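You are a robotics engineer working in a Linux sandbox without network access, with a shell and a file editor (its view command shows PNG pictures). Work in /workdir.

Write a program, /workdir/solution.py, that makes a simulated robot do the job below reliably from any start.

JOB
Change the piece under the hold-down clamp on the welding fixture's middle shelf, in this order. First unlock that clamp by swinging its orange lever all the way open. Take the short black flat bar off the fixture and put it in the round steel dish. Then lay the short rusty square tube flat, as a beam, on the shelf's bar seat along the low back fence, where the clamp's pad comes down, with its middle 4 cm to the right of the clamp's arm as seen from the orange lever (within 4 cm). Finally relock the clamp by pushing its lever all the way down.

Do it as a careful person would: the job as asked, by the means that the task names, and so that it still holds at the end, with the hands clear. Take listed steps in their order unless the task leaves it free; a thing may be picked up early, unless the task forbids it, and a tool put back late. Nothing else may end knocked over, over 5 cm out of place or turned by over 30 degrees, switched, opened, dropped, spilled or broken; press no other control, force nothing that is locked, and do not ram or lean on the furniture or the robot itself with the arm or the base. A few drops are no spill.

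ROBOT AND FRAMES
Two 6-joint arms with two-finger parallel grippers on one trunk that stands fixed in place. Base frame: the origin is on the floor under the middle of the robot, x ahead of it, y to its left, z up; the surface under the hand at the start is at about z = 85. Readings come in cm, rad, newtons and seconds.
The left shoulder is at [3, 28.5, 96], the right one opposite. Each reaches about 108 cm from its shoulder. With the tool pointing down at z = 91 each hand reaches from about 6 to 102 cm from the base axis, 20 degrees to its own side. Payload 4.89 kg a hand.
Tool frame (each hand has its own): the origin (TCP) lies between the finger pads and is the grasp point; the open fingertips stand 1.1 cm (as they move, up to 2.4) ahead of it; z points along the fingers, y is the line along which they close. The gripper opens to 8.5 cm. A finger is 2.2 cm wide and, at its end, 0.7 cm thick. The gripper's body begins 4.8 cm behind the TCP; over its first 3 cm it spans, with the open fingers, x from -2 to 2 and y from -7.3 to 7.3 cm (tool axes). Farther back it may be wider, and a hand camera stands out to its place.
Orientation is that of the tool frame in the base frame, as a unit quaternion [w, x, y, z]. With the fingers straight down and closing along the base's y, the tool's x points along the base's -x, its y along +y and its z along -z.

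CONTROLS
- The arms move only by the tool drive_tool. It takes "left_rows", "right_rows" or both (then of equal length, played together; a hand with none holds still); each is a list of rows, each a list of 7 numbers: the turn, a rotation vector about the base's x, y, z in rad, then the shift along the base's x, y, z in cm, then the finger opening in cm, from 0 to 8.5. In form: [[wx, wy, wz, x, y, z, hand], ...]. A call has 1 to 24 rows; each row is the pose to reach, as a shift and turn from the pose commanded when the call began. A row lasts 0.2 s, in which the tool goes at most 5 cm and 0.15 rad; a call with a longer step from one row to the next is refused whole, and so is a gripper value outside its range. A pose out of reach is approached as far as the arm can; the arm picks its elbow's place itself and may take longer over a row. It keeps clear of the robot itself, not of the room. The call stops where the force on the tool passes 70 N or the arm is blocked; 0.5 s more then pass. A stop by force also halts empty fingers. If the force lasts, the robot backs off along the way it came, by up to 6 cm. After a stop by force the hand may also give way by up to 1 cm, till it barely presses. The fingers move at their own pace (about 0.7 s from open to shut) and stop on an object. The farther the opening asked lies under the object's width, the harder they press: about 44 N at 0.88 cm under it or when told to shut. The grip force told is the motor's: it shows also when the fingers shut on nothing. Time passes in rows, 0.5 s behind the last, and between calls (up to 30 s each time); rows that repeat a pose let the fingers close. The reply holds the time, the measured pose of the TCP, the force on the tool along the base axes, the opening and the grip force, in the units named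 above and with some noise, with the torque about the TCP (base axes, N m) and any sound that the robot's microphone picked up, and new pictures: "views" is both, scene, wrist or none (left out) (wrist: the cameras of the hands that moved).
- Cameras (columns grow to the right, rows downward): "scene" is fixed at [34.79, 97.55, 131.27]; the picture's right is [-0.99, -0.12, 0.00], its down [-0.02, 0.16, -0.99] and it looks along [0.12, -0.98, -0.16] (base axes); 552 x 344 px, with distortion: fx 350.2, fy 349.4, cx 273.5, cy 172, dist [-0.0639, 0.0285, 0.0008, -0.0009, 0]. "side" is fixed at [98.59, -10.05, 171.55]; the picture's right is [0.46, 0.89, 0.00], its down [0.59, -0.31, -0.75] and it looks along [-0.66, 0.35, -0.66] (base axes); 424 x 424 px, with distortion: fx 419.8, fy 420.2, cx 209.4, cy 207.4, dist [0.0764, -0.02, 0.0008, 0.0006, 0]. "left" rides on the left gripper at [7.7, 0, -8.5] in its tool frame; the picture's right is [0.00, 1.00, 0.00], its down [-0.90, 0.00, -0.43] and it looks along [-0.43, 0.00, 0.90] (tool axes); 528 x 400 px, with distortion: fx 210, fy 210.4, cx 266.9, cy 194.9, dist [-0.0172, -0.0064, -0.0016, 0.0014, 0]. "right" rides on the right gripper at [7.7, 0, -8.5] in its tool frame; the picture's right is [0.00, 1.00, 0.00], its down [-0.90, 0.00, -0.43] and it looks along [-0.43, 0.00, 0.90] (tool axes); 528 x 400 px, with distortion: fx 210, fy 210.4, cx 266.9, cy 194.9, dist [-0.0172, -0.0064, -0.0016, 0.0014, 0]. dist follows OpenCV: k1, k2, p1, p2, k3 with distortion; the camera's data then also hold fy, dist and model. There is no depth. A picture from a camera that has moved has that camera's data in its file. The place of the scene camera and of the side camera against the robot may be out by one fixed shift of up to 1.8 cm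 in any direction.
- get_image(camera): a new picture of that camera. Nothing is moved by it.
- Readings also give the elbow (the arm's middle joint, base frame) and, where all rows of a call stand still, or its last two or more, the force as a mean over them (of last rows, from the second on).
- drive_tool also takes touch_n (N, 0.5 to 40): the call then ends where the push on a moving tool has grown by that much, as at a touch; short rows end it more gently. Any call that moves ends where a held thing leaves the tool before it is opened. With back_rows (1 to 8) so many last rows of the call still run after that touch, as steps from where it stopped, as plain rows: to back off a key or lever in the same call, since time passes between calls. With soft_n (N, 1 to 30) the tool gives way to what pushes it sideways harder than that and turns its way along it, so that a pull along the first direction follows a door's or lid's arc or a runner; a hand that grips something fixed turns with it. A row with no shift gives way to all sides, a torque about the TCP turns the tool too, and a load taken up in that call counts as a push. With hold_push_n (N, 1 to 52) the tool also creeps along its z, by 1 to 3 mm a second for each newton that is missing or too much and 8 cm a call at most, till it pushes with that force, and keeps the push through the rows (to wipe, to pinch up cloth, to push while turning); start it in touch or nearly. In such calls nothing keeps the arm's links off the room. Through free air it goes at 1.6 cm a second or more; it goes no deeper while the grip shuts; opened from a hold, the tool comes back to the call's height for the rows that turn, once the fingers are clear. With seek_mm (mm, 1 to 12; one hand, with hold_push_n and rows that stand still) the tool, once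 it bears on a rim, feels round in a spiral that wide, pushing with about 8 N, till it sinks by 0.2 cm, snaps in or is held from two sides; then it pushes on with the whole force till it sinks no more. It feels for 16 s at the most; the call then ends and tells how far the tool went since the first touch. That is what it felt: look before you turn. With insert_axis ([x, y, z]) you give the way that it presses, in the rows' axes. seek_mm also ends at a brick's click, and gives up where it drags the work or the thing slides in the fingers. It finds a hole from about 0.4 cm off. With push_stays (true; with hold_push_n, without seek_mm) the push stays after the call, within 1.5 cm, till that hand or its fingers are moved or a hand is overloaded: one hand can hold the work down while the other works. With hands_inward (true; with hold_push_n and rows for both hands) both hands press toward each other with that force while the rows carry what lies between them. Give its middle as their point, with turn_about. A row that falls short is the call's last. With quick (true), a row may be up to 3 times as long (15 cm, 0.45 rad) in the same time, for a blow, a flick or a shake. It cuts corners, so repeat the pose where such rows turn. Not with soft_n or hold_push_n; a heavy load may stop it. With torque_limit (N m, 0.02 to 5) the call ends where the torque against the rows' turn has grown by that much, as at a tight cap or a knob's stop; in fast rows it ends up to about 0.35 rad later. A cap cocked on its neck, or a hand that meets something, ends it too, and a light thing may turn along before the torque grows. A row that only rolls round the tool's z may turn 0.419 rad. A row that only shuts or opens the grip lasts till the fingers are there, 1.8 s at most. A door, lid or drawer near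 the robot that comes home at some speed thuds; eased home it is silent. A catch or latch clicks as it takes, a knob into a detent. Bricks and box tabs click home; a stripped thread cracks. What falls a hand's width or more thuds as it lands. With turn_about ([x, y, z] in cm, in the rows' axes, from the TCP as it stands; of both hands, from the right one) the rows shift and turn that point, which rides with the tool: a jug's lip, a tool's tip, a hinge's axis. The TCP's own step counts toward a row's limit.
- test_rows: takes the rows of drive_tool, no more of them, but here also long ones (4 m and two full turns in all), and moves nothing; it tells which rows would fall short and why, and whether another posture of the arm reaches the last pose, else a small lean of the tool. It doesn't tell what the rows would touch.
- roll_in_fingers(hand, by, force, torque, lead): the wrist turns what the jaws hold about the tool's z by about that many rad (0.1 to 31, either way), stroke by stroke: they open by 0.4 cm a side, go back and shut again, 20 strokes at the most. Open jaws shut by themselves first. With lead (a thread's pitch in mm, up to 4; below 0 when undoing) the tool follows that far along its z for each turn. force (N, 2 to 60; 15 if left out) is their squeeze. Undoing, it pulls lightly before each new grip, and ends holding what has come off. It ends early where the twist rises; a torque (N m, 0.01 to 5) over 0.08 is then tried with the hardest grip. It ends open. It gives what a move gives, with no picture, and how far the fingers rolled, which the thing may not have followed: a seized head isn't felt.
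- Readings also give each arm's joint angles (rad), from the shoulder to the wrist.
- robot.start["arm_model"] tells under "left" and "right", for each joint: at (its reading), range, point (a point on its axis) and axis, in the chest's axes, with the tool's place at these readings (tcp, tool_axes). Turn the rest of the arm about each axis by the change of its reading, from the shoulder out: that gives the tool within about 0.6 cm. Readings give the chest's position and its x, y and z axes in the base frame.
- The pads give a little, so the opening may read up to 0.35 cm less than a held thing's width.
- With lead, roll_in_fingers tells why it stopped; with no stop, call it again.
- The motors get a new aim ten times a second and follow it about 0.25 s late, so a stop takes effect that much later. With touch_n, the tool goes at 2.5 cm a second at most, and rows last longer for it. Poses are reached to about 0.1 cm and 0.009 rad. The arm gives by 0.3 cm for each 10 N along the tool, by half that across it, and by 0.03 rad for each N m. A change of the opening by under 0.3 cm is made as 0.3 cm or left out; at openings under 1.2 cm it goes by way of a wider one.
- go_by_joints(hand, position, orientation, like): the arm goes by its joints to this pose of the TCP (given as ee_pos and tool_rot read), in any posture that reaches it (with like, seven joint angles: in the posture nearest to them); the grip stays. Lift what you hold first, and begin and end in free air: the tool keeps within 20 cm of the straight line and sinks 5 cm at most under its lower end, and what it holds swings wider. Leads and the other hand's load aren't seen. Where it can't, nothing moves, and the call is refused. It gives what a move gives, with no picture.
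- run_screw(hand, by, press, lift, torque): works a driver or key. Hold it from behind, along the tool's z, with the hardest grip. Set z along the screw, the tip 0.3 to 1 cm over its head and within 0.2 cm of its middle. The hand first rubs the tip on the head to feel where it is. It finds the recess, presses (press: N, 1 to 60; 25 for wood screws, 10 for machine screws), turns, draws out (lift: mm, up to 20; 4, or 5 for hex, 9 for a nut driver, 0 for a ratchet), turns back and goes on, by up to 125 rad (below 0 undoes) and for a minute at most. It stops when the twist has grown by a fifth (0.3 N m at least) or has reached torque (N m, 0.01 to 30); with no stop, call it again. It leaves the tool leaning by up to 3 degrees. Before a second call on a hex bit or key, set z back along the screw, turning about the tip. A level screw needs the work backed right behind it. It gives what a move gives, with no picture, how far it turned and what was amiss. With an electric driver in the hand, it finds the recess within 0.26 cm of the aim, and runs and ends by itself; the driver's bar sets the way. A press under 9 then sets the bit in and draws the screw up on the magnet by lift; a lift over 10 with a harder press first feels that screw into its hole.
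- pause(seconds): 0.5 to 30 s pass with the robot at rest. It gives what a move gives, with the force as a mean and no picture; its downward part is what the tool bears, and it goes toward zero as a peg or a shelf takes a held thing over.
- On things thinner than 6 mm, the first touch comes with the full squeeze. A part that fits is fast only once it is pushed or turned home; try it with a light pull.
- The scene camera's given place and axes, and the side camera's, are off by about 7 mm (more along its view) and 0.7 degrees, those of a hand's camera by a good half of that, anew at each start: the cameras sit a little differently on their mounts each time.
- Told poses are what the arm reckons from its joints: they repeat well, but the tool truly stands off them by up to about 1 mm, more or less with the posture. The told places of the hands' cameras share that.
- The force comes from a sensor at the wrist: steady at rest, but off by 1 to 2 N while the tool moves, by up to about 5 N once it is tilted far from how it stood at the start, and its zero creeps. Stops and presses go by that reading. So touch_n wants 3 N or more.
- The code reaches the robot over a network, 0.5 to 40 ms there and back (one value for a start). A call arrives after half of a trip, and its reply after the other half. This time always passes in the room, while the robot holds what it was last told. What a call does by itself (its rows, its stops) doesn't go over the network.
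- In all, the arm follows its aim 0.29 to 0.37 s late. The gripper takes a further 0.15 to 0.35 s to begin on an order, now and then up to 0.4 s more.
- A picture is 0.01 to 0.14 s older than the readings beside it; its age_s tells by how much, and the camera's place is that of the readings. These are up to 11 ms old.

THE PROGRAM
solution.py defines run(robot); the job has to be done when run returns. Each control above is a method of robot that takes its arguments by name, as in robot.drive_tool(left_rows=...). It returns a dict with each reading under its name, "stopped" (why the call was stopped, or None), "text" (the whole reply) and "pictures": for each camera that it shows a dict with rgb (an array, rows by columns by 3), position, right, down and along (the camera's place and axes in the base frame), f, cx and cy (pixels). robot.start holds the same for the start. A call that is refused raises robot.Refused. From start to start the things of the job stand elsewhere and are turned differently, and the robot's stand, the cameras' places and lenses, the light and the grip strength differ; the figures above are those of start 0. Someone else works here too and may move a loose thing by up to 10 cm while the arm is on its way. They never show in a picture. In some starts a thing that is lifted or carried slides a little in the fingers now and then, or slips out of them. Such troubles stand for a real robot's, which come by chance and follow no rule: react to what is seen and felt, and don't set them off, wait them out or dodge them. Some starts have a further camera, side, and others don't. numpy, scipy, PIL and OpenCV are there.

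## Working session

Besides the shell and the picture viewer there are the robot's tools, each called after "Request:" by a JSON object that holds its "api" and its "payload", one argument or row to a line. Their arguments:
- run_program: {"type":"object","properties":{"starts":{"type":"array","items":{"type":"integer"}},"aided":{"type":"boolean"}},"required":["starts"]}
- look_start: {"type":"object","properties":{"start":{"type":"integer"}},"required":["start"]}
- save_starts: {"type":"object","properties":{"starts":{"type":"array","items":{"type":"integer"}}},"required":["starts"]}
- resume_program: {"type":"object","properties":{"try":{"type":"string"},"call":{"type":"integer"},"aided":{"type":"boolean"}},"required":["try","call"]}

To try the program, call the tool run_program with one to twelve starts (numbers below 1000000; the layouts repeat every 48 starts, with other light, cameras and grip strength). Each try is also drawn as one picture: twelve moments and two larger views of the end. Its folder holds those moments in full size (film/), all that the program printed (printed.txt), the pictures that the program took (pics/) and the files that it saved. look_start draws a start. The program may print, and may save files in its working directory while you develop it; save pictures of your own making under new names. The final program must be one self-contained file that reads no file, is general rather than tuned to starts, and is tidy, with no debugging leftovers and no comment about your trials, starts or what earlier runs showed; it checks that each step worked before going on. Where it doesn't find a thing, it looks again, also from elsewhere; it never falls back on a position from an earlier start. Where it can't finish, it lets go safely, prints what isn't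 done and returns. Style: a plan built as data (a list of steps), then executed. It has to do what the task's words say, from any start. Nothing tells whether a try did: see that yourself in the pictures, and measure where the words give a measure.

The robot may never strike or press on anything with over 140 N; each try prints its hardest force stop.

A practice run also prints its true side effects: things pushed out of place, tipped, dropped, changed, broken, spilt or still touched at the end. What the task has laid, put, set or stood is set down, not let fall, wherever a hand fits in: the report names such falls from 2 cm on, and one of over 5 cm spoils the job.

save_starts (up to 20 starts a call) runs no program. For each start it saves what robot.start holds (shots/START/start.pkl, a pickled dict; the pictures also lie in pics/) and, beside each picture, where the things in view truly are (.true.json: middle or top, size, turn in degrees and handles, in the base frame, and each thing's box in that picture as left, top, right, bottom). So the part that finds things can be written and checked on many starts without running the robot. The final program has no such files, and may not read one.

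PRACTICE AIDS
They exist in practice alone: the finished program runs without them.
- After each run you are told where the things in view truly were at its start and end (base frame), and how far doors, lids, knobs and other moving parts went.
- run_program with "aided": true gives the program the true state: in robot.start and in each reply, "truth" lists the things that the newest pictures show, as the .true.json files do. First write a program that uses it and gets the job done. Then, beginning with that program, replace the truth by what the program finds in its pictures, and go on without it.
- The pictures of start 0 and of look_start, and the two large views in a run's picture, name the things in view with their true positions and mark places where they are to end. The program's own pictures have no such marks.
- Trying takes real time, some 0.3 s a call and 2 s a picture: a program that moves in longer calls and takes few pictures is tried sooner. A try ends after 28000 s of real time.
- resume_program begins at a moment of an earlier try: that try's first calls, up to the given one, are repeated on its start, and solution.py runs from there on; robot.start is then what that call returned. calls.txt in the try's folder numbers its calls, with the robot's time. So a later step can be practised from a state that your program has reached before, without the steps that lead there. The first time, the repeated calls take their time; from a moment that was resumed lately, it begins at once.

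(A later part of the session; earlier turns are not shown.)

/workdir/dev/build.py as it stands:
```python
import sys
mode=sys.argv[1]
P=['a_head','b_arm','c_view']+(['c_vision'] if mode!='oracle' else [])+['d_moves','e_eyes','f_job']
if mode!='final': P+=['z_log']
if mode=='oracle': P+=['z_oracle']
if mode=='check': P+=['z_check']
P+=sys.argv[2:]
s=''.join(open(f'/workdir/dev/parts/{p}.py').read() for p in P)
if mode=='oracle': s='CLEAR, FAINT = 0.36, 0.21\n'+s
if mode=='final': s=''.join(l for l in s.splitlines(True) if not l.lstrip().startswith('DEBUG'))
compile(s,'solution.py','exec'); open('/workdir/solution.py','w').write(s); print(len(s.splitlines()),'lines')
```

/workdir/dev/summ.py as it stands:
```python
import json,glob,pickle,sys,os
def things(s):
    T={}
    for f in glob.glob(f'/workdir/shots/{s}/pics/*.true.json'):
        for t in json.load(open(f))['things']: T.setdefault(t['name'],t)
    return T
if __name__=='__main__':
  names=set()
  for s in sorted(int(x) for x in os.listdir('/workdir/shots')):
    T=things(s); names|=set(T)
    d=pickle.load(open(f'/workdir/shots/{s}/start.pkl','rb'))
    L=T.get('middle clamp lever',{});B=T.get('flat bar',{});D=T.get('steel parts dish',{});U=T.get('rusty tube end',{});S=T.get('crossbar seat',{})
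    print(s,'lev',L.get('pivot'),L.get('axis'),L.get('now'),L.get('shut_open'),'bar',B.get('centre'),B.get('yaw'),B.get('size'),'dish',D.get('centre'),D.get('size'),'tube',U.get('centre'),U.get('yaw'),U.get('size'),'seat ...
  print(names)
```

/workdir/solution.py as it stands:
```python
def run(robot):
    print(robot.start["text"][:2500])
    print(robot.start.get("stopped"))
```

Request:
{"api": "resume_program", "payload": {
  "try": "043_start1132",
  "call": 47
}}

```text
start 1132: the program ran to its end; ended at 140 s after 0 calls; force stops 0; side effects: none; picture: runs/045_start1132/film.png
truly, at the start (base frame, cm): middle clamp lever middle [72.8, 18.8, 116.8], turned to -0.0 degrees (shut 0.0, open 58.0); flat bar middle [89.0, 15.0, 112.9], turned -90.0 degrees; steel parts dish middle [60.8, -23.8, 87.1], turned -31.0 degrees; rusty tube end middle [60.1, 5.1, 86.3], turned 63.0 degrees; crossbar seat top [90.4, 20.1, 112.3], turned -90.0 degrees
truly, at the end (base frame, cm): middle clamp lever middle [74.1, 18.8, 123.9], turned to 57.7 degrees (shut 0.0, open 58.0); flat bar middle [86.8, 15.1, 112.9], turned -89.0 degrees; steel parts dish middle [60.8, -23.8, 87.1], turned -31.0 degrees; rusty tube end middle [60.1, 5.1, 86.3], turned 63.0 degrees; crossbar seat top [90.4, 20.1, 112.3], turned -90.0 degrees; middle clamp bar middle [82.2, 18.8, 122.4], turned to 78.9 degrees (shut -1.0, open 82.0); welding fixture middle [88.7, 19.8, 115.6], turned -90.0 degrees; right clamp bar middle [86.3, -11.0, 138.7], turned to -0.0 degrees (shut -1.0, open 82.0); foot plate middle [90.9, -7.6, 104.8], turned -90.0 degrees; left clamp bar middle [86.3, 51.2, 138.1], turned to -0.0 degrees (shut -1.0, open 82.0); right push clamp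 lever middle [89.7, -18.6, 133.5], turned to 0.0 degrees (shut 0.0, open 98.0); left push clamp lever middle [87.1, 53.6, 133.6], turned to 98.0 degrees (shut 0.0, open 98.0); left push clamp plunger middle [91.1, 52.0, 133.6], slid to 1.21 (shut -0.1, open 1.4); foot plate middle [90.4, 46.8, 104.8], turned -90.0 degrees; knurled table bolt middle [82.5, 2.5, 86.2], turned -90.0 degrees
truly, parts that move: middle clamp lever turns from 0 (shut) to 58 (open) degrees: -0 at the start, -0 to 57.7 on the way, 57.7 at the end; middle clamp bar turns from -1 (shut) to 82 (open) degrees: 78.9 at the start, 78.9 to 78.9 on the way, 78.9 at the end; right clamp bar turns from -1 (shut) to 82 (open) degrees: -0 at the start, -0 to -0 on the way, -0 at the end; right push clamp lever turns from 0 (shut) to 98 (open) degrees: 0 at the start, 0 to 0 on the way, 0 at the end; right clamp lever turns from 0 (shut) to 58 (open) degrees: 0 at the start, 0 to 0 on the way, 0 at the end; left clamp bar turns from -1 (shut) to 82 (open) degrees: -0 at the start, -0 to -0 on the way, -0 at the end; left push clamp lever turns from 0 (shut) to 98 (open) degrees: 98 at the start, 98 to 98 on the way, 98 at the end; left push clamp plunger slides from -1 (shut) to 14 (open) mm: 12.1 at the start, 12.1 to 12.1 on the way, 12.1 at the end
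clock: 140.0
left_ee_pos: [69.4, 16.67, 126.81]
left_tool_rot: [0.089, -0.437, 0.847, -0.288]
left_ft_force: [0.0, -0.5, 0.2]
left_torque: [0.05, 0.03, 0.02]
left_grip_width: 0.0
left_finger_force: 18.5
left_joint angles: [0.038, 0.148, 0.0, 1.321, 1.943, 1.166, 1.089]
left_elbow: [12.22, 41.11, 138.01]
right_ee_pos: [32.99, -47.93, 134.01]
right_tool_rot: [0.001, -0.002, 1.0, -0.002]
right_ft_force: [0.1, -0.2, 0.5]
right_torque: [0.03, 0.01, 0.0]
right_grip_width: 0.0
right_finger_force: 18.8
right_joint angles: [-0.721, -0.421, 0.0, 1.353, 0.935, 1.573, -0.724]
right_elbow: [-6.59, -30.01, 134.81]
left joints allow a turn about the tool's z of: [4.014, -1.92]
chest position: [0.02, -0.0, 95.99]
chest axes: [[1.0, 0.0001, 0.0], [-0.0001, 1.0, 0.0], [0.0, 0.0, 1.0]]
None
```

Request:
{"api": "resume_program", "payload": {
  "try": "043_start1132",
  "call": 49
}}

```text
start 1132: the program ran to its end; ended at 143 s after 0 calls; force stops 0; side effects: clamp middle is still touched; picture: runs/046_start1132/film.png
truly, at the start (base frame, cm): middle clamp lever middle [72.8, 18.8, 116.8], turned to -0.0 degrees (shut 0.0, open 58.0); flat bar middle [89.0, 15.0, 112.9], turned -90.0 degrees; steel parts dish middle [60.8, -23.8, 87.1], turned -31.0 degrees; rusty tube end middle [60.1, 5.1, 86.3], turned 63.0 degrees; crossbar seat top [90.4, 20.1, 112.3], turned -90.0 degrees
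truly, at the end (base frame, cm): middle clamp lever middle [74.2, 18.8, 123.9], turned to 58.0 degrees (shut 0.0, open 58.0); flat bar middle [86.8, 15.1, 112.9], turned -89.0 degrees; steel parts dish middle [60.8, -23.8, 87.1], turned -31.0 degrees; rusty tube end middle [60.1, 5.1, 86.3], turned 63.0 degrees; crossbar seat top [90.4, 20.1, 112.3], turned -90.0 degrees; middle clamp bar middle [82.1, 18.8, 122.4], turned to 79.8 degrees (shut -1.0, open 82.0); welding fixture middle [88.7, 19.8, 115.6], turned -90.0 degrees; right clamp bar middle [86.3, -11.0, 138.7], turned to -0.0 degrees (shut -1.0, open 82.0); left clamp bar middle [86.3, 51.2, 138.1], turned to -0.0 degrees (shut -1.0, open 82.0); foot plate middle [90.9, -7.6, 104.8], turned -90.0 degrees; left push clamp lever middle [87.1, 53.6, 133.6], turned to 98.0 degrees (shut 0.0, open 98.0); left push clamp plunger middle [91.1, 52.0, 133.6], slid to 1.21 (shut -0.1, open 1.4); right push clamp lever middle [89.7, -18.6, 133.5], turned to 0.0 degrees (shut 0.0, open 98.0); foot plate middle [90.4, 46.8, 104.8], turned -90.0 degrees
truly, parts that move: middle clamp lever turns from 0 (shut) to 58 (open) degrees: -0 at the start, -0 to 58 on the way, 58 at the end; middle clamp bar turns from -1 (shut) to 82 (open) degrees: 78.9 at the start, 78.9 to 79.8 on the way, 79.8 at the end; right clamp bar turns from -1 (shut) to 82 (open) degrees: -0 at the start, -0 to -0 on the way, -0 at the end; right push clamp lever turns from 0 (shut) to 98 (open) degrees: 0 at the start, 0 to 0 on the way, 0 at the end; right clamp lever turns from 0 (shut) to 58 (open) degrees: 0 at the start, 0 to 0 on the way, 0 at the end; left clamp bar turns from -1 (shut) to 82 (open) degrees: -0 at the start, -0 to -0 on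 the way, -0 at the end; left push clamp lever turns from 0 (shut) to 98 (open) degrees: 98 at the start, 98 to 98 on the way, 98 at the end; left push clamp plunger slides from -1 (shut) to 14 (open) mm: 12.1 at the start, 12.1 to 12.1 on the way, 12.1 at the end
clock: 142.9
left_ee_pos: [69.62, 17.4, 127.27]
left_tool_rot: [0.109, -0.342, 0.872, -0.333]
left_ft_force: [-34.7, -33.5, -15.0]
left_mean force: [-34.72, -33.54, -15.05]
left_torque: [-0.08, 0.08, 0.08]
left_grip_width: 0.0
left_finger_force: 13.5
left_joint angles: [-0.023, 0.127, 0.0, 1.377, 1.998, 1.028, 0.864]
left_elbow: [11.4, 41.4, 138.2]
right_ee_pos: [32.89, -48.09, 133.98]
right_tool_rot: [0.002, -0.002, 1.0, -0.001]
right_ft_force: [0.4, 0.1, 0.4]
right_mean force: [0.44, 0.11, 0.36]
right_torque: [-0.01, 0.05, 0.0]
right_grip_width: 0.0
right_finger_force: 18.6
right_joint angles: [-0.721, -0.421, 0.0, 1.353, 0.935, 1.573, -0.724]
right_elbow: [-6.59, -30.0, 134.79]
left joints allow a turn about the tool's z of: [3.84, -2.094]
chest position: [-0.1, -0.09, 95.99]
chest axes: [[1.0, 0.0, 0.0009], [0.0, 1.0, 0.0012], [-0.0009, -0.0012, 1.0]]
None
```

```bash
cd /workdir && export OMP_NUM_THREADS=1 OPENBLAS_NUM_THREADS=1 && python dev/build.py log && cat dev/parts/z_log* && wc dev/mock.py && sed -n 1,400p dev/mock.py
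```

```text
1875 lines


# ================= DEV LOGGING
import pickle as _pk, time as _tm
np.set_printoptions(precision=2, suppress=True, linewidth=200)
import builtins as _bi
def _log(*a):
    with open("log.txt", "a") as f: _bi.print(*a, file=f)
def print(*a):
    _log(*a)
    if not str(a[0]).startswith("Done"): _bi.print(*a)
_T = {}; _VIEWS = []; _ROOM = []; _N = [0]
_NAMES = {"flat bar": "flat bar", "square tube": "rusty tube end"}
class _Spy:
    def __init__(s, robot): s._r = robot; s.last = {}
    def __getattr__(s, k):
        v = getattr(s._r, k)
        if k not in ("drive_tool", "get_image", "pause"): return v
        def f(**kw):
            r = v(**kw); _N[0] += 1; s.reply = r
            if k == "get_image":
                s.last = {t["name"]: t for t in r.get("truth", [])}; _T.update(s.last)
            else:
                side = "left" if "left_rows" in kw else "right"; s.clock = r["clock"]
                snd = [l for l in r["text"].splitlines() if "sound" in l.lower() or "heard" in l.lower()]
                if r["stopped"] or snd: _log(f"      [{_N[0]}] stop:", (r["stopped"] or "").split(";")[0].replace("the force on the tool changed by as much as was asked", "touch"), snd, "F", r[side + "_ft_force"], "at", _loc(shift(*r[side + "_ee_pos"])))
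            return r
        return f
def _loc(p): return _ROOM[0].local(p)[:3, 3] if _ROOM[0].clamp is not None else p[:3, 3]
def _wrap(cls, name, after):
    old = getattr(cls, name)
    def new(self, *a, **k):
        r = old(self, *a, **k); after(self, r, *a, **k); return r
    setattr(cls, name, new)
_wrap(Arm, "read", lambda s, r, reply: setattr(s, "force", np.array(reply.get(s.side + "_mean force", reply[s.side + "_ft_force"]), float)))
def _st(a): return f"[{_N[0]}] {a.side} at {_loc(a.pose)} err {a.pose[:3,3]-a.aim[:3,3]} F {a.force} w {a.width}"
_wrap(Arm, "feel_along", lambda a, r, *x, **k: _log("    feel", r, _st(a)))
_wrap(Arm, "set_fingers", lambda a, r, o: _log("    fingers", round(o, 2), _st(a), "ff", a.robot.reply[a.side + "_finger_force"]))
_wrap(Room, "travel", lambda s, r, a, t: _log("    travel", _st(a), "z", a.pose[:3, 2], "clk", a.robot.clock))
def _look(a, v):
    v.truth = dict(a.robot.last); v.call = _N[0]
    _VIEWS.append(dict(call=_N[0], side=a.side, pic={k: x for k, x in a.robot.reply["pictures"][a.side].items()}, tool=v.tool, opening=a.width,
                       load=None if a.load is None else tuple(a.load), truth=v.truth, known=dict(_T), lever=_ROOM[0].lever))
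    _pk.dump(_VIEWS[-1], open(f"view_{_N[0]:03d}.pkl", "wb"))
    _log(f"    look [{_N[0]}]")
_wrap(Arm, "look", _look)
def _mv(s, r, piece, *a, **k):
    if r: _log("   PLAN", piece.name, r.arm.side, "grip", r.hold.grip[:3, 3], "z", r.hold.grip[:3, 2], "spot", _loc(r.spot))
_wrap(Planner, "best_relay", _mv)
def _pu(s, r, piece, d):
    _log("    PUSH", piece.name, _loc(piece.pose), round(d, 2), r and (r.arm.side, "z", r.way[0][:3, 2], "x", r.way[0][:3, 0]))
_wrap(Planner, "best_push", _pu)
_wrap(Planner, "best_drag", lambda s, r, piece: _log("    DRAG", piece.name, _loc(piece.pose), r and (r.arm.side, "on", _loc(r.way[1]), "by", (r.way[2] - r.way[1])[:3, 3], "z", r.way[0][:3, 2], "x", r.way[0][:3, 0])))
def _ro(s, r, a, t):
    if r is not None and len(r) > 2: _log("    route", np.round(np.array(r)[:, :3] - (s.clamp[:3, 3] if s.clamp is not None else 0)).astype(int).tolist())
_wrap(Room, "route", _ro)
for _n in ("lift",):
    def _mk(n, old):
        def new(self, piece, move):
            _log("   ", n.upper(), piece.name, _loc(piece.pose), move.arm.side, "grip", move.hold.grip[:3, 3], "z", move.hold.grip[:3, 2], "spot", _loc(move.spot))
            return old(self, piece, move)
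        return new
    setattr(Cell, _n, _mk(_n, getattr(Cell, _n)))
_wrap(Cell, "__init__", lambda s, r, robot: _ROOM.append(s.room))
_run = run
def run(robot):
    spy = _Spy(robot); t = _tm.process_time()
    _run(spy)
    print("clock", spy.clock, "calls", _N[0], "cpu", round(_tm.process_time() - t, 1))
  145   628 10717 dev/mock.py
"""Kinematic stand-in for the robot: tests planning and routing offline."""
import pickle,sys,time,os,io,contextlib,subprocess
import numpy as np
sys.path.insert(0,'/workdir/dev')
from summ import things
SRC=''.join(open(f'/workdir/dev/{os.environ.get("PARTS","parts")}/{p}.py').read() for p in ['a_head','b_arm','c_view','d_moves','e_eyes','f_job','z_log','z_oracle'])
SRC='CLEAR, FAINT = 0.36, 0.21\n'+SRC.replace('_pk.dump(','(lambda *a:0)(').replace('open(f"view_{_N[0]:03d}.pkl", "wb")','0').replace('"log.txt"','_LOGF')
import itertools
def _edges(b):
    b=np.reshape(b,(3,2)); out=[]
    for ax in range(3):
        for c in itertools.product(*np.delete(b,ax,0)):
            t=np.arange(b[ax,0],b[ax,1]+.2,.4).clip(*b[ax]); out.append(np.insert(np.tile(c,(len(t),1)),ax,t,axis=1))
    return np.vstack(out)
EDG=np.vstack([_edges(b) for b in ((-3.3,22,-32.6,-20.4,-15.4,-14.7),(-5.55,15,-8.15,6.6,-7.6,-6.8),(-3.6,22,20.9,33.1,-15.4,-14.7))])
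def housing(L,a,piv):
    sw,sh,el=a[:3]; out=np.array([np.cos(sw),-np.sin(sw),0]); up=np.array([0,0,1.]); inw=np.cross(out,up)*L.sign
    end=L.base+(L.upper*(np.sin(sh)*out+np.cos(sh)*up)+L.fore*(np.sin(sh+el)*out+np.cos(sh+el)*up))*L.sign-piv
    d=EDG-end; ax=d@inw; rad=np.linalg.norm(d-ax[:,None]*inw,axis=1); q=np.stack([rad-6.05,np.abs(ax+.3)-5],1)
    e=np.linalg.norm(np.maximum(q,0),axis=1)+np.minimum(q.max(1),0); i=e.argmin(); return round(e[i],2),EDG[i].round(1).tolist(),round(ax[i],1),round(rad[i],1)
def trial(s,seed=None,kind=None):
    G={'_LOGF':f'/tmp/mock_{s}_{seed}.txt'}
    if os.path.exists(G['_LOGF']): os.remove(G['_LOGF'])
    exec(compile(SRC,'mocksrc','exec'),G); globals().update({k:G[k] for k in 'shift turn apply relative heading gap corners resting BAR TUBE Rotation Linkage box_distance piece_balls ball_distance'.split()})
    rng=np.random.default_rng([s,seed or 0])
    class M:
        class Refused(Exception): pass
        def __init__(m):
            m.start=pickle.load(open(f'/workdir/shots/{s}/start.pkl','rb')); T=things(s); off=np.array(eval(os.environ.get('OFF','0,0'))+(0,))
            for t in T.values():
                for k in ('pivot','centre'):
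                    if k in t: t[k]=(t[k]+off).tolist()
            m.C=shift(*T['middle clamp lever']['pivot']); m.lever=0.; m.dish=np.array(T['steel parts dish']['centre'],float); t=T['rusty tube end']
            m.P={'flat bar':BAR._replace(pose=m.C@shift(9.1,-3.8,-6.2)@turn('z',90)),'rusty tube end':TUBE._replace(pose=shift(*t['centre'][:2],86.25)@turn('z',t['yaw']))}
            m.pose={};m.w={};m.held={};m.clock=0;m.ev=[];m.L={k:Linkage(m.start,k) for k in('left','right')}
            for k in m.L:
                w,x,y,z=m.start[k+'_tool_rot']; p=shift(*m.start[k+'_ee_pos']); p[:3,:3]=Rotation.from_quat([x,y,z,w]).as_matrix(); m.pose[k]=p; m.w[k]=8.5; m.held[k]=None
            m.todo=kind; m.slip_at=rng.uniform(0,1)
        def loc(m,p): return relative(m.C,p)
        def support(m,p):
            l=m.loc(p.pose)[:3,3]
            if l[2]>-9 and -5.5<l[0]<15 and -8.4<l[1]<6.2: return 112.3
            if np.hypot(*(p.pose[:2,3]-m.dish[:2]))<2: return 86.8
            return 86.2 if 1<l[0]<20 and -44<l[1]<48 else 85.
        def settle(m,n):
            p=m.P[n]; q=p._replace(pose=shift(*p.pose[:3,3])@turn('z',heading(p.pose))); m.P[n]=q._replace(pose=resting(q,q.pose,m.support(q)))
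        def scatter(m,n):
            q=m.P[n]
            for _ in range(200):
                m.P[n]=q._replace(pose=shift(*rng.normal(0,2.5,2))@shift(*q.pose[:3,3])@turn('z',heading(q.pose)+rng.normal(0,35))); m.settle(n)
                b=piece_balls(m.P[n]); l=apply(np.linalg.inv(m.C),b[:,:3])
                if (box_distance(l,G['FIXTURE_BOXES'][2:]+G['OPEN_CLAMP_BOXES'])>b[:,3]*.75).all() and l[:,0].mean()>-28 and (np.hypot(*(b[:,:2]-m.dish[:2]).T).min()>8.3 or b[0,2]>100): return
        def free(m,p,n):
            l=apply(np.linalg.inv(m.C),corners(p))
            if m.loc(p.pose)[2,3]>-9: return l[:,0].min()>3.4 and l[:,0].max()<11.85 and -7<l[:,1].mean()<5
            b=piece_balls(p)
            return l[:,0].max()<-0.5 and l[:,0].min()>-29 and np.hypot(*(b[:,:2]-m.dish[:2]).T).min()>9.2 and all(ball_distance(b[:,:3],piece_balls(o)).min()>2 for k,o in m.P.items() if k!=n)
        def nudge(m,what):
            for _ in range(300):
                a=rng.uniform(0,7); d=shift(*rng.uniform(3,10)*np.array([np.cos(a),np.sin(a)]))
                if what=='dish':
                    c=m.dish+d[:3,3]; l=c-m.C[:3,3]
                    if -23<l[0]<-7.7 and l[1]>-50 and np.hypot(*(piece_balls(m.P['rusty tube end'])[:,:2]-c[:2]).T).min()>9.2: m.dish=c; m.ev.append(f'dish->{np.round(l[:2])}'); return
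                else:
                    p=m.P[what]; q=p._replace(pose=d@p.pose@turn('z',rng.uniform(-25,25)*(what!='flat bar' or .3)))
                    if m.free(q,what): m.P[what]=q; m.ev.append(f'{what}->{np.round(m.loc(q.pose)[:2,3],1)} {heading(q.pose):.0f}'); return
        def reply(m,stop=None):
            r={'stopped':stop,'text':'','clock':m.clock}
            for k,p in m.pose.items():
                x,y,z,w=Rotation.from_matrix(p[:3,:3]).as_quat()
                r.update({k+'_ee_pos':p[:3,3].tolist(),k+'_tool_rot':[w,x,y,z],k+'_ft_force':[0,0,0],k+'_grip_width':m.w[k],k+'_finger_force':0})
            return r
        def get_image(m,camera):
            r={'pictures':{camera:m.start['pictures'][camera]},'truth':[{'name':'middle clamp lever','pivot':m.C[:3,3],'now':m.lever},{'name':'steel parts dish','centre':m.dish}]}
            for n,p in m.P.items():
                r['truth'].append({'name':n,'centre':p.pose[:3,3],'yaw':heading(p.pose),'tilt':0,'foot_top_z':0})
            return r
        def drive_tool(m,left_rows=None,right_rows=None,touch_n=None,**kw):
            k='left' if left_rows else 'right'; rows=np.array(left_rows or right_rows); p0=m.pose[k]; prev=p0
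            if len(rows)>24: raise m.Refused('rows')
            for r in rows:
                p=shift(*p0[:3,3]+r[3:6]); p[:3,:3]=Rotation.from_rotvec(r[:3]).as_matrix()@p0[:3,:3]; m.clock+=.2
                d,a=gap(prev,p)
                if d>5 or a>8.6: raise m.Refused(f'step {d} {a}')
                prev=p; back=m.L[k].posture(m.L[k].joints(p[None],-np.inf))[0][0]
                if not gap(back,p)[0]<0.3: m.ev.append('short'); continue
                h=m.held[k]; m.pose[k]=p; m.hz=min(getattr(m,'hz',(99,)),housing(m.L[k],m.L[k].joints(p[None],-np.inf)[0],m.C[:3,3])+(k,h[0] if h else ''))
                if h=='lever':
                    l=m.loc(p)[:3,3]; a=np.degrees(np.arctan2(l[2],-l[0])+np.arctan2(2.7,10.7)); m.lever=float(np.clip(a,0,58))
                    if touch_n and not -2<a<60: return m.reply('touch')
                elif h:
                    n,rel=h; q=m.P[n]._replace(pose=p@rel); m.P[n]=q; c=corners(q)
                    if touch_n and (c[:,2].min()<m.support(q)-.08 or (m.support(q)>100 and c[:,0].max()>m.C[0,3]+11.9)): return m.reply('touch')
                    if not touch_n and m.todo=='slip '+n and rng.uniform()<.04 and m.loc(q.pose)[0,3]>-28:
                        m.todo=None; m.held[k]=None; m.w[k]=0; m.scatter(n); m.ev.append(f'slip {np.round(m.loc(m.P[n].pose)[:3,3])}'); return m.reply('left the tool')
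                if not h and m.w[k]<.1 and touch_n:
                    on=getattr(m,'on',None)
                    if on and p[2,3]<on[1][2,3]+.1:
                        m.P[on[0]]=m.P[on[0]]._replace(pose=shift(*(p-on[1])[:2,3])@on[2]); continue
                    if on: m.settle(on[0]); m.on=None; continue
                    if touch_n==5:
                        for n,q in m.P.items():
                            l=apply(relative(q.pose,p),[(x,y,2.4) for x in(-1.1,1.1) for y in(-.7,.7)])
                            if (abs(l)<q.size/2).all(1).any(): m.on=(n,p,q.pose); return m.reply('touch')
                        continue
                    for n,q in m.P.items():
                        l=apply(relative(q.pose,p),[(x,y,2.4) for x in np.linspace(-1.1,1.1,9) for y in np.linspace(-.7,.7,9)]); l=l[(abs(l[:,0])<6)&(abs(l[:,1:])<q.size[1:]/2).all(1)]
                        if len(l):
                            x=l[abs(l[:,0]).argmin(),0]
                            if abs(x)<5: return m.reply('touch')
                            m.P[n]=q._replace(pose=q.pose@shift(x-6*np.sign(x)))
                if m.todo in m.P and not h and m.lever+(m.todo!='flat bar')*(m.loc(m.P['flat bar'].pose)[2,3]>-9)*-99>50 and np.linalg.norm(p[:3,3]-m.P[m.todo].pose[:3,3])<22: m.nudge(m.todo); m.todo=None
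                if m.todo=='dish' and h and h!='lever' and np.linalg.norm(p[:3,3]-m.dish)<25: m.nudge('dish'); m.todo=None
            o=rows[-1][6]; p=m.pose[k]
            if o>m.w[k]+.2:
                if m.held[k] and m.held[k]!='lever': m.settle(m.held[k][0])
                m.held[k]=None; m.w[k]=o
            elif o<m.w[k] and not m.held[k]:
                w0=m.w[k]; m.w[k]=o
                if o==0:
                    if np.linalg.norm((m.C@turn('y',m.lever)@shift(-10.5,0,-2.7))[:3,3]-p[:3,3])<1: m.held[k]='lever'; m.w[k]=1.16
                    for n,q in m.P.items():
                        g=np.stack(np.meshgrid(*[np.linspace(-a/2,a/2,int(a*4)) for a in q.size]),-1).reshape(-1,3); l=apply(relative(p,q.pose),g)
                        l=l[(abs(l[:,0])<1.1)&(l[:,2]<2.3)&(l[:,2]>-2)&(abs(l[:,1])<w0/2+.1)]
                        if len(l)>3: m.held[k]=(n,relative(p,q.pose)); m.w[k]=np.ptp(l[:,1])
            m.clock+=.5
            return m.reply()
    m=M(); t=time.time(); out=io.StringIO()
    with contextlib.redirect_stdout(out): G['run'](m)
    b=m.P['flat bar'].pose[:3,3]; l=m.loc(m.P['rusty tube end'].pose)[:3,3]
    ok=np.hypot(*(b-m.dish)[:2])<1.6 and np.linalg.norm(l-[10.5,-4,-5.55])<1 and m.lever<1 and 'Not done' not in out.getvalue()
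    msgs=[x.split(': ',1)[-1] for x in out.getvalue().splitlines()]
    from itertools import groupby
    return f"{'ok  ' if ok else 'FAIL'} {s} {seed} px{m.C[0,3]:.0f},{m.C[1,3]:.0f} hz {m.hz if m.hz[0]<2 else str()} {kind} {sorted(set(m.ev))} {[f'{len(list(g))}x {k}' for k,g in groupby(msgs[:-1])]} {msgs[-1]}"
KINDS=['flat bar','rusty tube end','dish','slip flat bar','slip rusty tube end']
def _one(a):
    try: return trial(*a)
    except Exception:
        import traceback; return f'CRASH {a} '+traceback.format_exc()
if __name__=='__main__':
    from multiprocessing import Pool
    kind=sys.argv[1]; seed=int(sys.argv[2]); S=[int(a) for a in sys.argv[3:]] or range(48)
    jobs=[(s,seed,None if kind=='none' else KINDS[(s+seed)%5] if kind=='any' else KINDS[int(kind)]) for s in S]
    with Pool(2) as p:
        for r in p.imap(_one,jobs): print(r,flush=True)
```

Request:
{"api": "run_program", "payload": {
  "starts": [1132]
}}

```text
start 1132: the program ran to its end; ended at 372 s after 148 calls; force stops 0; side effects: none; picture: runs/047_start1132/film.png
truly, at the start (base frame, cm): middle clamp lever middle [72.8, 18.8, 116.8], turned to -0.0 degrees (shut 0.0, open 58.0); flat bar middle [89.0, 15.0, 112.9], turned -90.0 degrees; steel parts dish middle [60.8, -23.8, 87.1], turned -31.0 degrees; rusty tube end middle [60.1, 5.1, 86.3], turned 63.0 degrees; crossbar seat top [90.4, 20.1, 112.3], turned -90.0 degrees
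truly, at the end (base frame, cm): middle clamp lever middle [74.1, 18.8, 123.8], turned to 57.1 degrees (shut 0.0, open 58.0); flat bar middle [60.3, -24.0, 87.3], turned 119.0 degrees; steel parts dish middle [60.7, -23.8, 87.1], turned -32.0 degrees; rusty tube end middle [88.4, 12.4, 113.6], turned 95.0 degrees; crossbar seat top [90.4, 20.1, 112.3], turned -90.0 degrees
truly, parts that move: middle clamp lever turns from 0 (shut) to 58 (open) degrees: -0 at the start, -0 to 58 on the way, 57.1 at the end; middle clamp bar turns from -1 (shut) to 82 (open) degrees: -0 at the start, -0 to 79.7 on the way, 77.3 at the end; right clamp bar turns from -1 (shut) to 82 (open) degrees: 0 at the start, 0 to 0 on the way, -0 at the end; right push clamp lever turns from 0 (shut) to 98 (open) degrees: 0 at the start, 0 to 0 on the way, 0 at the end; right clamp lever turns from 0 (shut) to 58 (open) degrees: -0 at the start, -0 to -0 on the way, 0 at the end; left clamp bar turns from -1 (shut) to 82 (open) degrees: 0 at the start, 0 to 0 on the way, -0 at the end; left push clamp plunger slides from -1 (shut) to 14 (open) mm: 12.1 at the start, 12.1 to 12.1 on the way, 12.1 at the end; left push clamp lever turns from 0 (shut) to 98 (open) degrees: 98 at the start, 98 to 98 on the way, 98 at the end
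Trying to lay the tube on the bar seat: there is no free way for the left arm.
Trying to lay the tube on the bar seat: there is no free way for the left arm.
Trying to lay the tube on the bar seat: no hand can get at the square tube where it lies.
Trying to lay the tube on the bar seat: no hand can get at the square tube where it lies.
Trying to lay the tube on the bar seat: no hand can get at the square tube where it lies.
Trying to lay the tube on the bar seat: no hand can get at the square tube where it lies.
Trying to lay the tube on the bar seat: no hand can get at the square tube where it lies.
Trying to lay the tube on the bar seat: no hand can get at the square tube where it lies.
Trying to lay the tube on the bar seat: no hand can get at the square tube where it lies.
Trying to lay the tube on the bar seat: no hand can get at the square tube where it lies.
Trying to lay the tube on the bar seat: no hand can get at the square tube where it lies.
Trying to lay the tube on the bar seat: no hand can get at the square tube where it lies.
Trying to lay the tube on the bar seat: no hand can get at the square tube where it lies.
Trying to lay the tube on the bar seat: no hand can get at the square tube where it lies.
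Trying to lay the tube on the bar seat: no hand can get at the square tube where it lies.
Trying to lay the tube on the bar seat: no hand can get at the square tube where it lies.
Trying to lay the tube on the bar seat: no hand can get at the square tube where it lies.
Trying to lay the tube on the bar seat: no hand can get at the square tube where it lies.
Not done: lay the tube on the bar seat; relock the middle clamp; see that both pieces are still in place; take the hands away.
clock 371.6 calls 148 cpu 72.3
```

```bash
cd /workdir && cut -c1-230 runs/047_start1132/log.txt | sed -n 1,175p
```

```text
    look [1]
    look [2]
    travel [5] right at [-46.03 -66.75  14.87] err [-0.02  0.01 -0.03] F [ 0.6 -0.3  0.4] w 8.53 z [ 0.  0. -1.] clk 4.7
    travel [6] left at [-27.51   4.29  -3.67] err [-0.01  0.02  0.04] F [-0.4  0.5  0. ] w 8.53 z [ 0.26  0.   -0.97] clk 7.9
    look [7]
    travel [8] left at [-20.17 -14.    -2.09] err [ 0.05  0.   -0.06] F [ 0.   0.3 -0.4] w 8.53 z [ 0.  0. -1.] clk 11.1
    look [9]
    travel [10] left at [-27.59 -34.33  -3.67] err [-0.09 -0.05  0.04] F [ 0.4  0.3 -0.3] w 8.53 z [ 0.26 -0.   -0.97] clk 14.2
    look [11]
    travel [12] left at [-3.63 -7.95  7.84] err [ 0.05  0.07 -0.01] F [-0.5  0.4 -0.1] w 8.53 z [ 0.47  0.34 -0.81] clk 18.6
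    look [13]
    travel [14] left at [-4.82 -1.35  8.42] err [-0.02 -0.03 -0.01] F [-0.1  0.5 -0.2] w 8.53 z [ 0.5   0.   -0.86] clk 23.5
    look [15]
Done: find the fixture.
    travel [16] left at [-12.97  -4.79  14.84] err [-0.01  0.01  0.04] F [-0.8  0.7  0. ] w 8.53 z [ 0.47  0.34 -0.82] clk 40.6
    look [17]
    travel [18] left at [-17.44  -0.05  -0.5 ] err [ 0.   -0.05 -0.06] F [-0.9  0.2  0.4] w 4.03 z [ 0.95  0.   -0.31] clk 45.6
    feel False [19] left at [-10.77   0.03  -2.61] err [ 0.01  0.03 -0.  ] F [-1.06  0.38  0.39] w 4.03
    fingers 0.0 [21] left at [-10.78   0.01  -2.61] err [ 0.    0.01 -0.  ] F [-1.19 -0.43  0.31] w 1.15 ff 23.2
    feel False [22] left at [-8.47 -0.01  7.13] err [-0.02 -0.01 -0.06] F [-3.19 -0.12 -2.76] w 1.15
      [23] stop: stopped in row 17 (left hand): touch [] F [0.0, 0.4, -1.0] at [-7.8  -0.01  7.79]
    feel True [23] left at [-7.8  -0.01  7.79] err [0. 0. 0.] F [ 0.   0.4 -1. ] w 1.15
    fingers 4.0 [25] left at [-7.81 -0.01  7.78] err [0. 0. 0.] F [ 0.04  0.52 -0.61] w 4.03 ff 0.0
    feel False [26] left at [-9.18 -0.05 14.62] err [-0.03 -0.01 -0.03] F [-0.22  0.28 -0.37] w 4.03
    travel [27] left at [-12.94  -4.82  14.83] err [ 0.02 -0.02  0.03] F [-0.3  0.9 -0.6] w 8.53 z [ 0.47  0.34 -0.81] clk 73.7
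    look [28]
Done: unlock the middle clamp.
    travel [29] left at [ 1.83 -6.88  6.17] err [ 0.01  0.07 -0.01] F [-0.8  0.3  0. ] w 8.53 z [ 0.47  0.34 -0.81] clk 76.3
    look [30]
    PUSH flat bar [ 8.97 -3.78 -6.2 ] -2.82 ('left', 'z', array([ 0.43, -0.75, -0.5 ]), 'x', array([ 0.25, -0.43,  0.87]))
    route [[2, -7, 6], [4, -10, 13], [-13, 1, 22], [-2, 8, 9], [6, 11, -1]]
    travel [34] left at [ 6.   10.71 -1.17] err [-0.07 -0.08  0.03] F [-0.2 -1.2  0.2] w 0.0 z [ 0.43 -0.75 -0.5 ] clk 92.1
    feel False [35] left at [ 8.61  6.25 -4.09] err [-0.01 -0.01  0.11] F [-0.37 -0.27  0.2 ] w 0.0
    feel False [36] left at [ 8.56  1.47 -4.13] err [-0.01  0.03  0.07] F [0.06 1.14 1.45] w 0.0
    feel False [37] left at [ 8.61  2.6  -4.13] err [ 0.03 -0.07  0.  ] F [-0.26 -0.7  -0.1 ] w 0.0
    feel False [38] left at [ 5.96  7.15 -1.07] err [-0.06 -0.05  0.06] F [ 0.03 -0.91  0.14] w 0.0
    route [[6, 7, -1], [9, 14, 13], [7, 1, 14], [8, -5, 12], [2, -6, 7]]
    travel [42] left at [ 1.63 -6.16  6.57] err [ 0.04 -0.05  0.02] F [-0.2  0.5  0.1] w 8.53 z [ 0.5   0.   -0.86] clk 116.9
    look [43]
    LIFT flat bar [ 8.97 -6.3  -6.2 ] left grip [-5.    2.37 -0.  ] z [ 0.39 -0.92  0.  ] spot [-18.95 -42.36 -30.43]
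    route [[2, -6, 7], [-3, -16, -1], [1, -14, -6]]
    travel [45] left at [  1.09 -14.26  -6.26] err [-0.01  0.04 -0.06] F [-0.8  0.  -0.3] w 3.46 z [ 0.92  0.39 -0.  ] clk 123.0
    feel False [46] left at [  6.66 -11.23  -6.2 ] err [0.05 0.07 0.  ] F [-1.18 -0.09 -0.1 ] w 3.46
    fingers 0.0 [48] left at [  6.66 -11.23  -6.19] err [0.05 0.07 0.01] F [-1.27  0.    0.01] w 1.19 ff 23.0
    feel False [50] left at [  5.94 -12.22  -4.26] err [ 0.04  0.08 -0.06] F [-0.59  0.49 -4.03] w 1.19
    feel False [51] left at [  0.17 -15.76  -3.78] err [ 0.07  0.04 -0.08] F [-0.59  0.39 -3.85] w 1.19
    route [[0, -16, -4], [-12, -27, -9], [-22, -39, -14]]
    travel [55] left at [-22.55 -38.61 -13.73] err [-0.02  0.05 -0.01] F [ 0.1  0.8 -3.7] w 1.19 z [ 0.62 -0.1  -0.78] clk 149.9
    look [56]
    feel False [57] left at [-22.76 -38.47 -13.7 ] err [-0.1   0.05  0.02] F [-0.05  0.13 -3.5 ] w 1.19
    feel False [58] left at [-22.72 -38.49 -25.73] err [-0.06  0.03 -0.01] F [-0.45  0.42 -3.29] w 1.19
    feel False [59] left at [-22.74 -38.5  -27.86] err [-0.08  0.02  0.06] F [ 0.67 -1.41 -2.39] w 1.19
      [60] stop: stopped in row 8 (left hand): touch [] F [-1.0, -0.5, -3.3] at [-22.66 -38.58 -28.41]
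    feel True [60] left at [-22.66 -38.58 -28.41] err [0. 0. 0.] F [-1.  -0.5 -3.3] w 1.19
    fingers 2.2 [62] left at [-22.72 -38.5  -28.42] err [0. 0. 0.] F [-1.14 -0.19 -0.26] w 2.16 ff 0.2
    feel False [63] left at [-24.38 -38.29 -26.28] err [-0.04  0.    0.03] F [-0.24  0.18 -0.05] w 2.16
    feel False [64] left at [-24.39 -38.29 -20.01] err [-0.05  0.    0.  ] F [-0.36  0.26 -0.38] w 2.16
    travel [65] left at [-22.84 -42.53 -13.21] err [ 0.02 -0.04  0.01] F [ 0.3 -0.1 -0.3] w 8.53 z [ 0.26 -0.   -0.97] clk 177.7
    look [66]
Done: put the flat bar in the dish.
    travel [67] left at [-19.23 -13.6  -15.29] err [ 0.09  0.05 -0.02] F [ 0.6  0.1 -0.6] w 8.53 z [-0.  0. -1.] clk 183.4
    look [68]
    LIFT square tube [-19.85 -13.74 -32.85] left grip [-4.5   0.    1.58] z [ 0.45  0.   -0.89] spot [10.4  -6.6  -5.47]
    travel [69] left at [-22.46 -18.86 -22.56] err [-0.09  0.02  0.01] F [-0.3  0.4  0. ] w 4.72 z [ 0.2   0.4  -0.89] clk 190.0
    look [70]
    feel False [72] left at [-22.58 -18.79 -28.83] err [-0.05 -0.01  0.04] F [ 0.15  0.85 -0.19] w 4.72
    feel False [73] left at [-22.12 -17.65 -31.24] err [-0.12  0.02  0.03] F [-0.36  0.57 -0.21] w 4.72
    fingers 0.0 [75] left at [-22.12 -17.65 -31.21] err [-0.12  0.02  0.06] F [-0.02  0.55  0.67] w 2.52 ff 23.0
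    feel False [77] left at [-22.06 -17.67 -28.56] err [-0.06  0.    0.01] F [-0.24  0.88 -2.33] w 2.52
    feel False [78] left at [-22.05 -17.71 -22.25] err [-0.05 -0.04  0.02] F [-0.02  0.23 -2.45] w 2.52
    route [[-22, -18, -22], [-16, -23, -14], [-6, -23, -7], [2, -16, -3]]
    travel [82] left at [  2.29 -15.62  -3.08] err [-0.03 -0.02 -0.  ] F [-0.4  0.6 -1.9] w 2.52 z [0.89 0.45 0.06] clk 219.1
    look [83]
    feel False [84] left at [  2.27 -15.75  -3.04] err [-0.05 -0.01  0.04] F [-1.16  0.59 -1.93] w 2.52
    feel False [85] left at [  8.02 -12.25  -3.53] err [-0.1  -0.    0.05] F [-3.81 -0.5  -1.93] w 2.52
    feel False [86] left at [  8.14 -11.21  -5.08] err [-0.09  0.03 -0.  ] F [-2.87 -0.03 -1.53] w 2.52
      [87] stop: stopped in row 8 (left hand): touch [] F [-2.7, 0.9, -0.1] at [  8.18 -11.2   -5.6 ]
    feel True [87] left at [  8.18 -11.2   -5.6 ] err [0. 0. 0.] F [-2.7  0.9 -0.1] w 2.52
    feel False [89] left at [  9.05 -11.26  -5.51] err [-0.15 -0.06 -0.06] F [-5.72 -0.65 -1.86] w 2.52
    fingers 3.5 [92] left at [  9.04 -11.23  -5.51] err [0. 0. 0.] F [-0.93  0.64 -0.29] w 3.49 ff 0.0
    feel False [93] left at [  3.71 -14.17  -5.58] err [ 0.1   0.03 -0.03] F [-0.73  0.45  0.07] w 3.49
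    route [[4, -14, -6], [1, -13, 0], [3, -6, 7]]
    travel [95] left at [ 3.24 -6.2   7.31] err [-0.02 -0.04 -0.02] F [-0.5  0.2 -0.8] w 8.53 z [ 0.5   0.   -0.87] clk 249.2
    look [96]
    DRAG square tube [10.61 -6.76 -5.55] ('left', 'on', array([ 9.15, -0.27, -2.75]), 'by', array([-2.11,  0.46,  0.  ]), 'z', array([ 0.46, -0.8 , -0.37]), 'x', array([ 0.87,  0.5 , -0.  ]))
Trying to lay the tube on the bar seat: there is no free way for the left arm.
    travel [97] left at [ 0.41 -7.8  12.17] err [ 0.03  0.06 -0.02] F [ 0.1  0.7 -0.3] w 8.53 z [ 0.5   0.   -0.87] clk 253.0
    look [98]
    DRAG square tube [10.59 -6.89 -5.55] ('left', 'on', array([ 9.07, -0.4 , -2.75]), 'by', array([-1.72,  1.23,  0.  ]), 'z', array([ 0.46, -0.8 , -0.37]), 'x', array([ 0.87,  0.5 , -0.  ]))
Trying to lay the tube on the bar seat: there is no free way for the left arm.
    travel [99] left at [ 3.23 -6.43  7.2 ] err [-0.02  0.    0.03] F [-0.4  1.   0. ] w 8.53 z [ 0.5   0.   -0.87] clk 256.7
    look [100]
    DRAG square tube [10.63 -6.78 -5.55] ('right', 'on', array([ 9.71, -8.36, -2.38]), 'by', array([-1.79,  1.14,  0.  ]), 'z', array([ 0.46,  0.8 , -0.37]), 'x', array([-0.19, -0.32, -0.93]))
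    route [[3, -6, 7], [-33, -11, 7], [-47, 29, 15]]
    travel [102] left at [-46.88  29.25  14.86] err [ 0.02  0.   -0.04] F [-0.3  0.  -0.7] w 8.53 z [ 0. -0. -1.] clk 267.9
    travel [104] right at [  8.31 -10.76   0.78] err [-0.01  0.    0.04] F [-2.4  0.9  1.6] w 0.0 z [ 0.46  0.8  -0.38] clk 276.1
    feel False [105] right at [ 9.72 -8.35 -0.59] err [ 0.    0.   -0.01] F [-1.84  1.16  1.38] w 0.0
      [106] stop: stopped in row 19 (right hand): touch [] F [-1.6, 2.3, 2.7] at [ 9.7  -8.37 -2.31]
    feel True [106] right at [ 9.7  -8.37 -2.31] err [0. 0. 0.] F [-1.6  2.3  2.7] w 0.0
    feel False [108] right at [ 6.56 -9.62 -0.32] err [ 0.05  0.02 -1.13] F [-1.37  0.82  0.95] w 0.0
    route [[-47, 29, 15], [-15, -12, 16], [-1, -7, 12]]
    travel [110] right at [-47.2  -66.78  14.84] err [-0.01 -0.03 -0.06] F [-0.1  0.4  0.4] w 0.0 z [ 0.  0. -1.] clk 299.4
    travel [112] left at [-1.34 -7.13 12.18] err [-0.01 -0.05 -0.01] F [-0.6  0.5 -0.4] w 8.53 z [ 0.5   0.   -0.87] clk 307.9
    look [113]
    DRAG square tube [ 8.38 -6.4  -5.55] None
Trying to lay the tube on the bar seat: no hand can get at the square tube where it lies.
    travel [114] left at [ 1.04 -5.88  7.19] err [0.   0.06 0.02] F [-0.6  0.5 -0.4] w 8.53 z [ 0.5   0.   -0.87] clk 311.2
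    look [115]
    DRAG square tube [ 8.41 -6.31 -5.55] None
Trying to lay the tube on the bar seat: no hand can get at the square tube where it lies.
    travel [116] left at [-1.84 -7.47 12.18] err [-0.02 -0.06 -0.01] F [-0.2  0.4 -0.2] w 8.53 z [ 0.5   0.   -0.87] clk 314.7
    look [117]
    DRAG square tube [ 8.43 -6.41 -5.55] None
Trying to lay the tube on the bar seat: no hand can get at the square tube where it lies.
    travel [118] left at [ 1.09 -5.9   7.17] err [0.   0.05 0.  ] F [-0.4  0.3  0.3] w 8.53 z [ 0.5   0.   -0.87] clk 318.1
    look [119]
    DRAG square tube [ 8.39 -6.31 -5.55] None
Trying to lay the tube on the bar seat: no hand can get at the square tube where it lies.
    travel [120] left at [-1.86 -7.41 12.15] err [-0.01 -0.   -0.04] F [-0.3  0.2 -0.7] w 8.53 z [ 0.5  -0.   -0.86] clk 321.6
    look [121]
    DRAG square tube [ 8.41 -6.42 -5.55] None
Trying to lay the tube on the bar seat: no hand can get at the square tube where it lies.
    travel [122] left at [ 1.12 -5.99  7.19] err [ 0.06 -0.03  0.02] F [-0.6  0.3 -0.1] w 8.53 z [ 0.5   0.   -0.87] clk 324.9
    look [123]
    DRAG square tube [ 8.41 -6.33 -5.55] None
Trying to lay the tube on the bar seat: no hand can get at the square tube where it lies.
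    travel [124] left at [-1.88 -7.42 12.17] err [-0.05  0.01 -0.02] F [ 0.   0.4 -0.7] w 8.53 z [ 0.5  -0.   -0.87] clk 328.3
    look [125]
    DRAG square tube [ 8.38 -6.4  -5.55] None
Trying to lay the tube on the bar seat: no hand can get at the square tube where it lies.
    travel [126] left at [ 1.11 -5.91  7.17] err [0.07 0.04 0.  ] F [-0.4  0.4 -0.4] w 8.53 z [ 0.5   0.01 -0.87] clk 331.7
    look [127]
    DRAG square tube [ 8.36 -6.29 -5.55] None
Trying to lay the tube on the bar seat: no hand can get at the square tube where it lies.
    travel [128] left at [-1.94 -7.41 12.18] err [-0.06 -0.02 -0.01] F [ 0.   0.9 -0.8] w 8.53 z [ 0.5  -0.   -0.87] clk 335.2
    look [129]
    DRAG square tube [ 8.42 -6.4  -5.55] None
Trying to lay the tube on the bar seat: no hand can get at the square tube where it lies.
    travel [130] left at [ 1.1  -5.95  7.21] err [ 0.03 -0.01  0.04] F [-0.3  0.3 -0.2] w 8.53 z [ 0.5  -0.   -0.87] clk 338.6
    look [131]
    DRAG square tube [ 8.41 -6.31 -5.55] None
Trying to lay the tube on the bar seat: no hand can get at the square tube where it lies.
    travel [132] left at [-1.83 -7.42 12.17] err [ 0.   -0.01 -0.02] F [ 0.1  0.4 -0.4] w 8.53 z [ 0.5   0.   -0.87] clk 342.0
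    look [133]
    DRAG square tube [ 8.37 -6.41 -5.55] None
Trying to lay the tube on the bar seat: no hand can get at the square tube where it lies.
    travel [134] left at [ 1.07 -5.95  7.18] err [ 0.05 -0.    0.01] F [-0.7  0.8 -0.3] w 8.53 z [ 0.5   0.01 -0.87] clk 345.4
    look [135]
    DRAG square tube [ 8.4  -6.32 -5.55] None
Trying to lay the tube on the bar seat: no hand can get at the square tube where it lies.
    travel [136] left at [-1.89 -7.42 12.22] err [-0.05 -0.    0.03] F [-0.3  0.6 -0.6] w 8.53 z [ 0.5  -0.   -0.87] clk 348.8
    look [137]
    DRAG square tube [ 8.43 -6.42 -5.55] None
Trying to lay the tube on the bar seat: no hand can get at the square tube where it lies.
    travel [138] left at [ 1.06 -5.97  7.13] err [-0.03 -0.01 -0.04] F [-0.6  0.6 -0.3] w 8.53 z [ 0.5  -0.   -0.87] clk 352.2
    look [139]
    DRAG square tube [ 8.39 -6.28 -5.55] None
Trying to lay the tube on the bar seat: no hand can get at the square tube where it lies.
    travel [140] left at [-1.85 -7.4  12.18] err [-0.   -0.02 -0.01] F [-0.5  0.9 -0.7] w 8.53 z [ 0.5   0.01 -0.87] clk 355.6
    look [141]
    DRAG square tube [ 8.41 -6.4  -5.55] None
Trying to lay the tube on the bar seat: no hand can get at the square tube where it lies.
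    travel [142] left at [ 1.05 -5.93  7.21] err [-0.01  0.01  0.04] F [-0.6  0.7  0. ] w 8.53 z [ 0.5  -0.   -0.87] clk 359.0
    look [143]
    DRAG square tube [ 8.43 -6.28 -5.55] None
Trying to lay the tube on the bar seat: no hand can get at the square tube where it lies.
    travel [144] left at [-1.76 -7.32 12.16] err [ 0.05  0.06 -0.03] F [-0.3  0.5 -0.5] w 8.53 z [ 0.5  -0.   -0.87] clk 362.4
    look [145]
    route [[-2, -7, 12], [-8, -3, 20], [-47, 29, 15]]
    travel [147] left at [-46.92  29.22  14.89] err [-0.02 -0.03 -0.01] F [-0.1  0.3 -0.3] w 8.53 z [ 0.  0. -1.] clk 370.5
    travel [148] right at [-47.21 -66.74  14.96] err [-0.02  0.01  0.06] F [ 0.6 -0.1  0.3] w 0.0 z [-0.   -0.01 -1.  ] clk 371.6
Not done: lay the tube on the bar seat; relock the middle clamp; see that both pieces are still in place; take the hands away.
clock 371.6 calls 148 cpu 72.3
```

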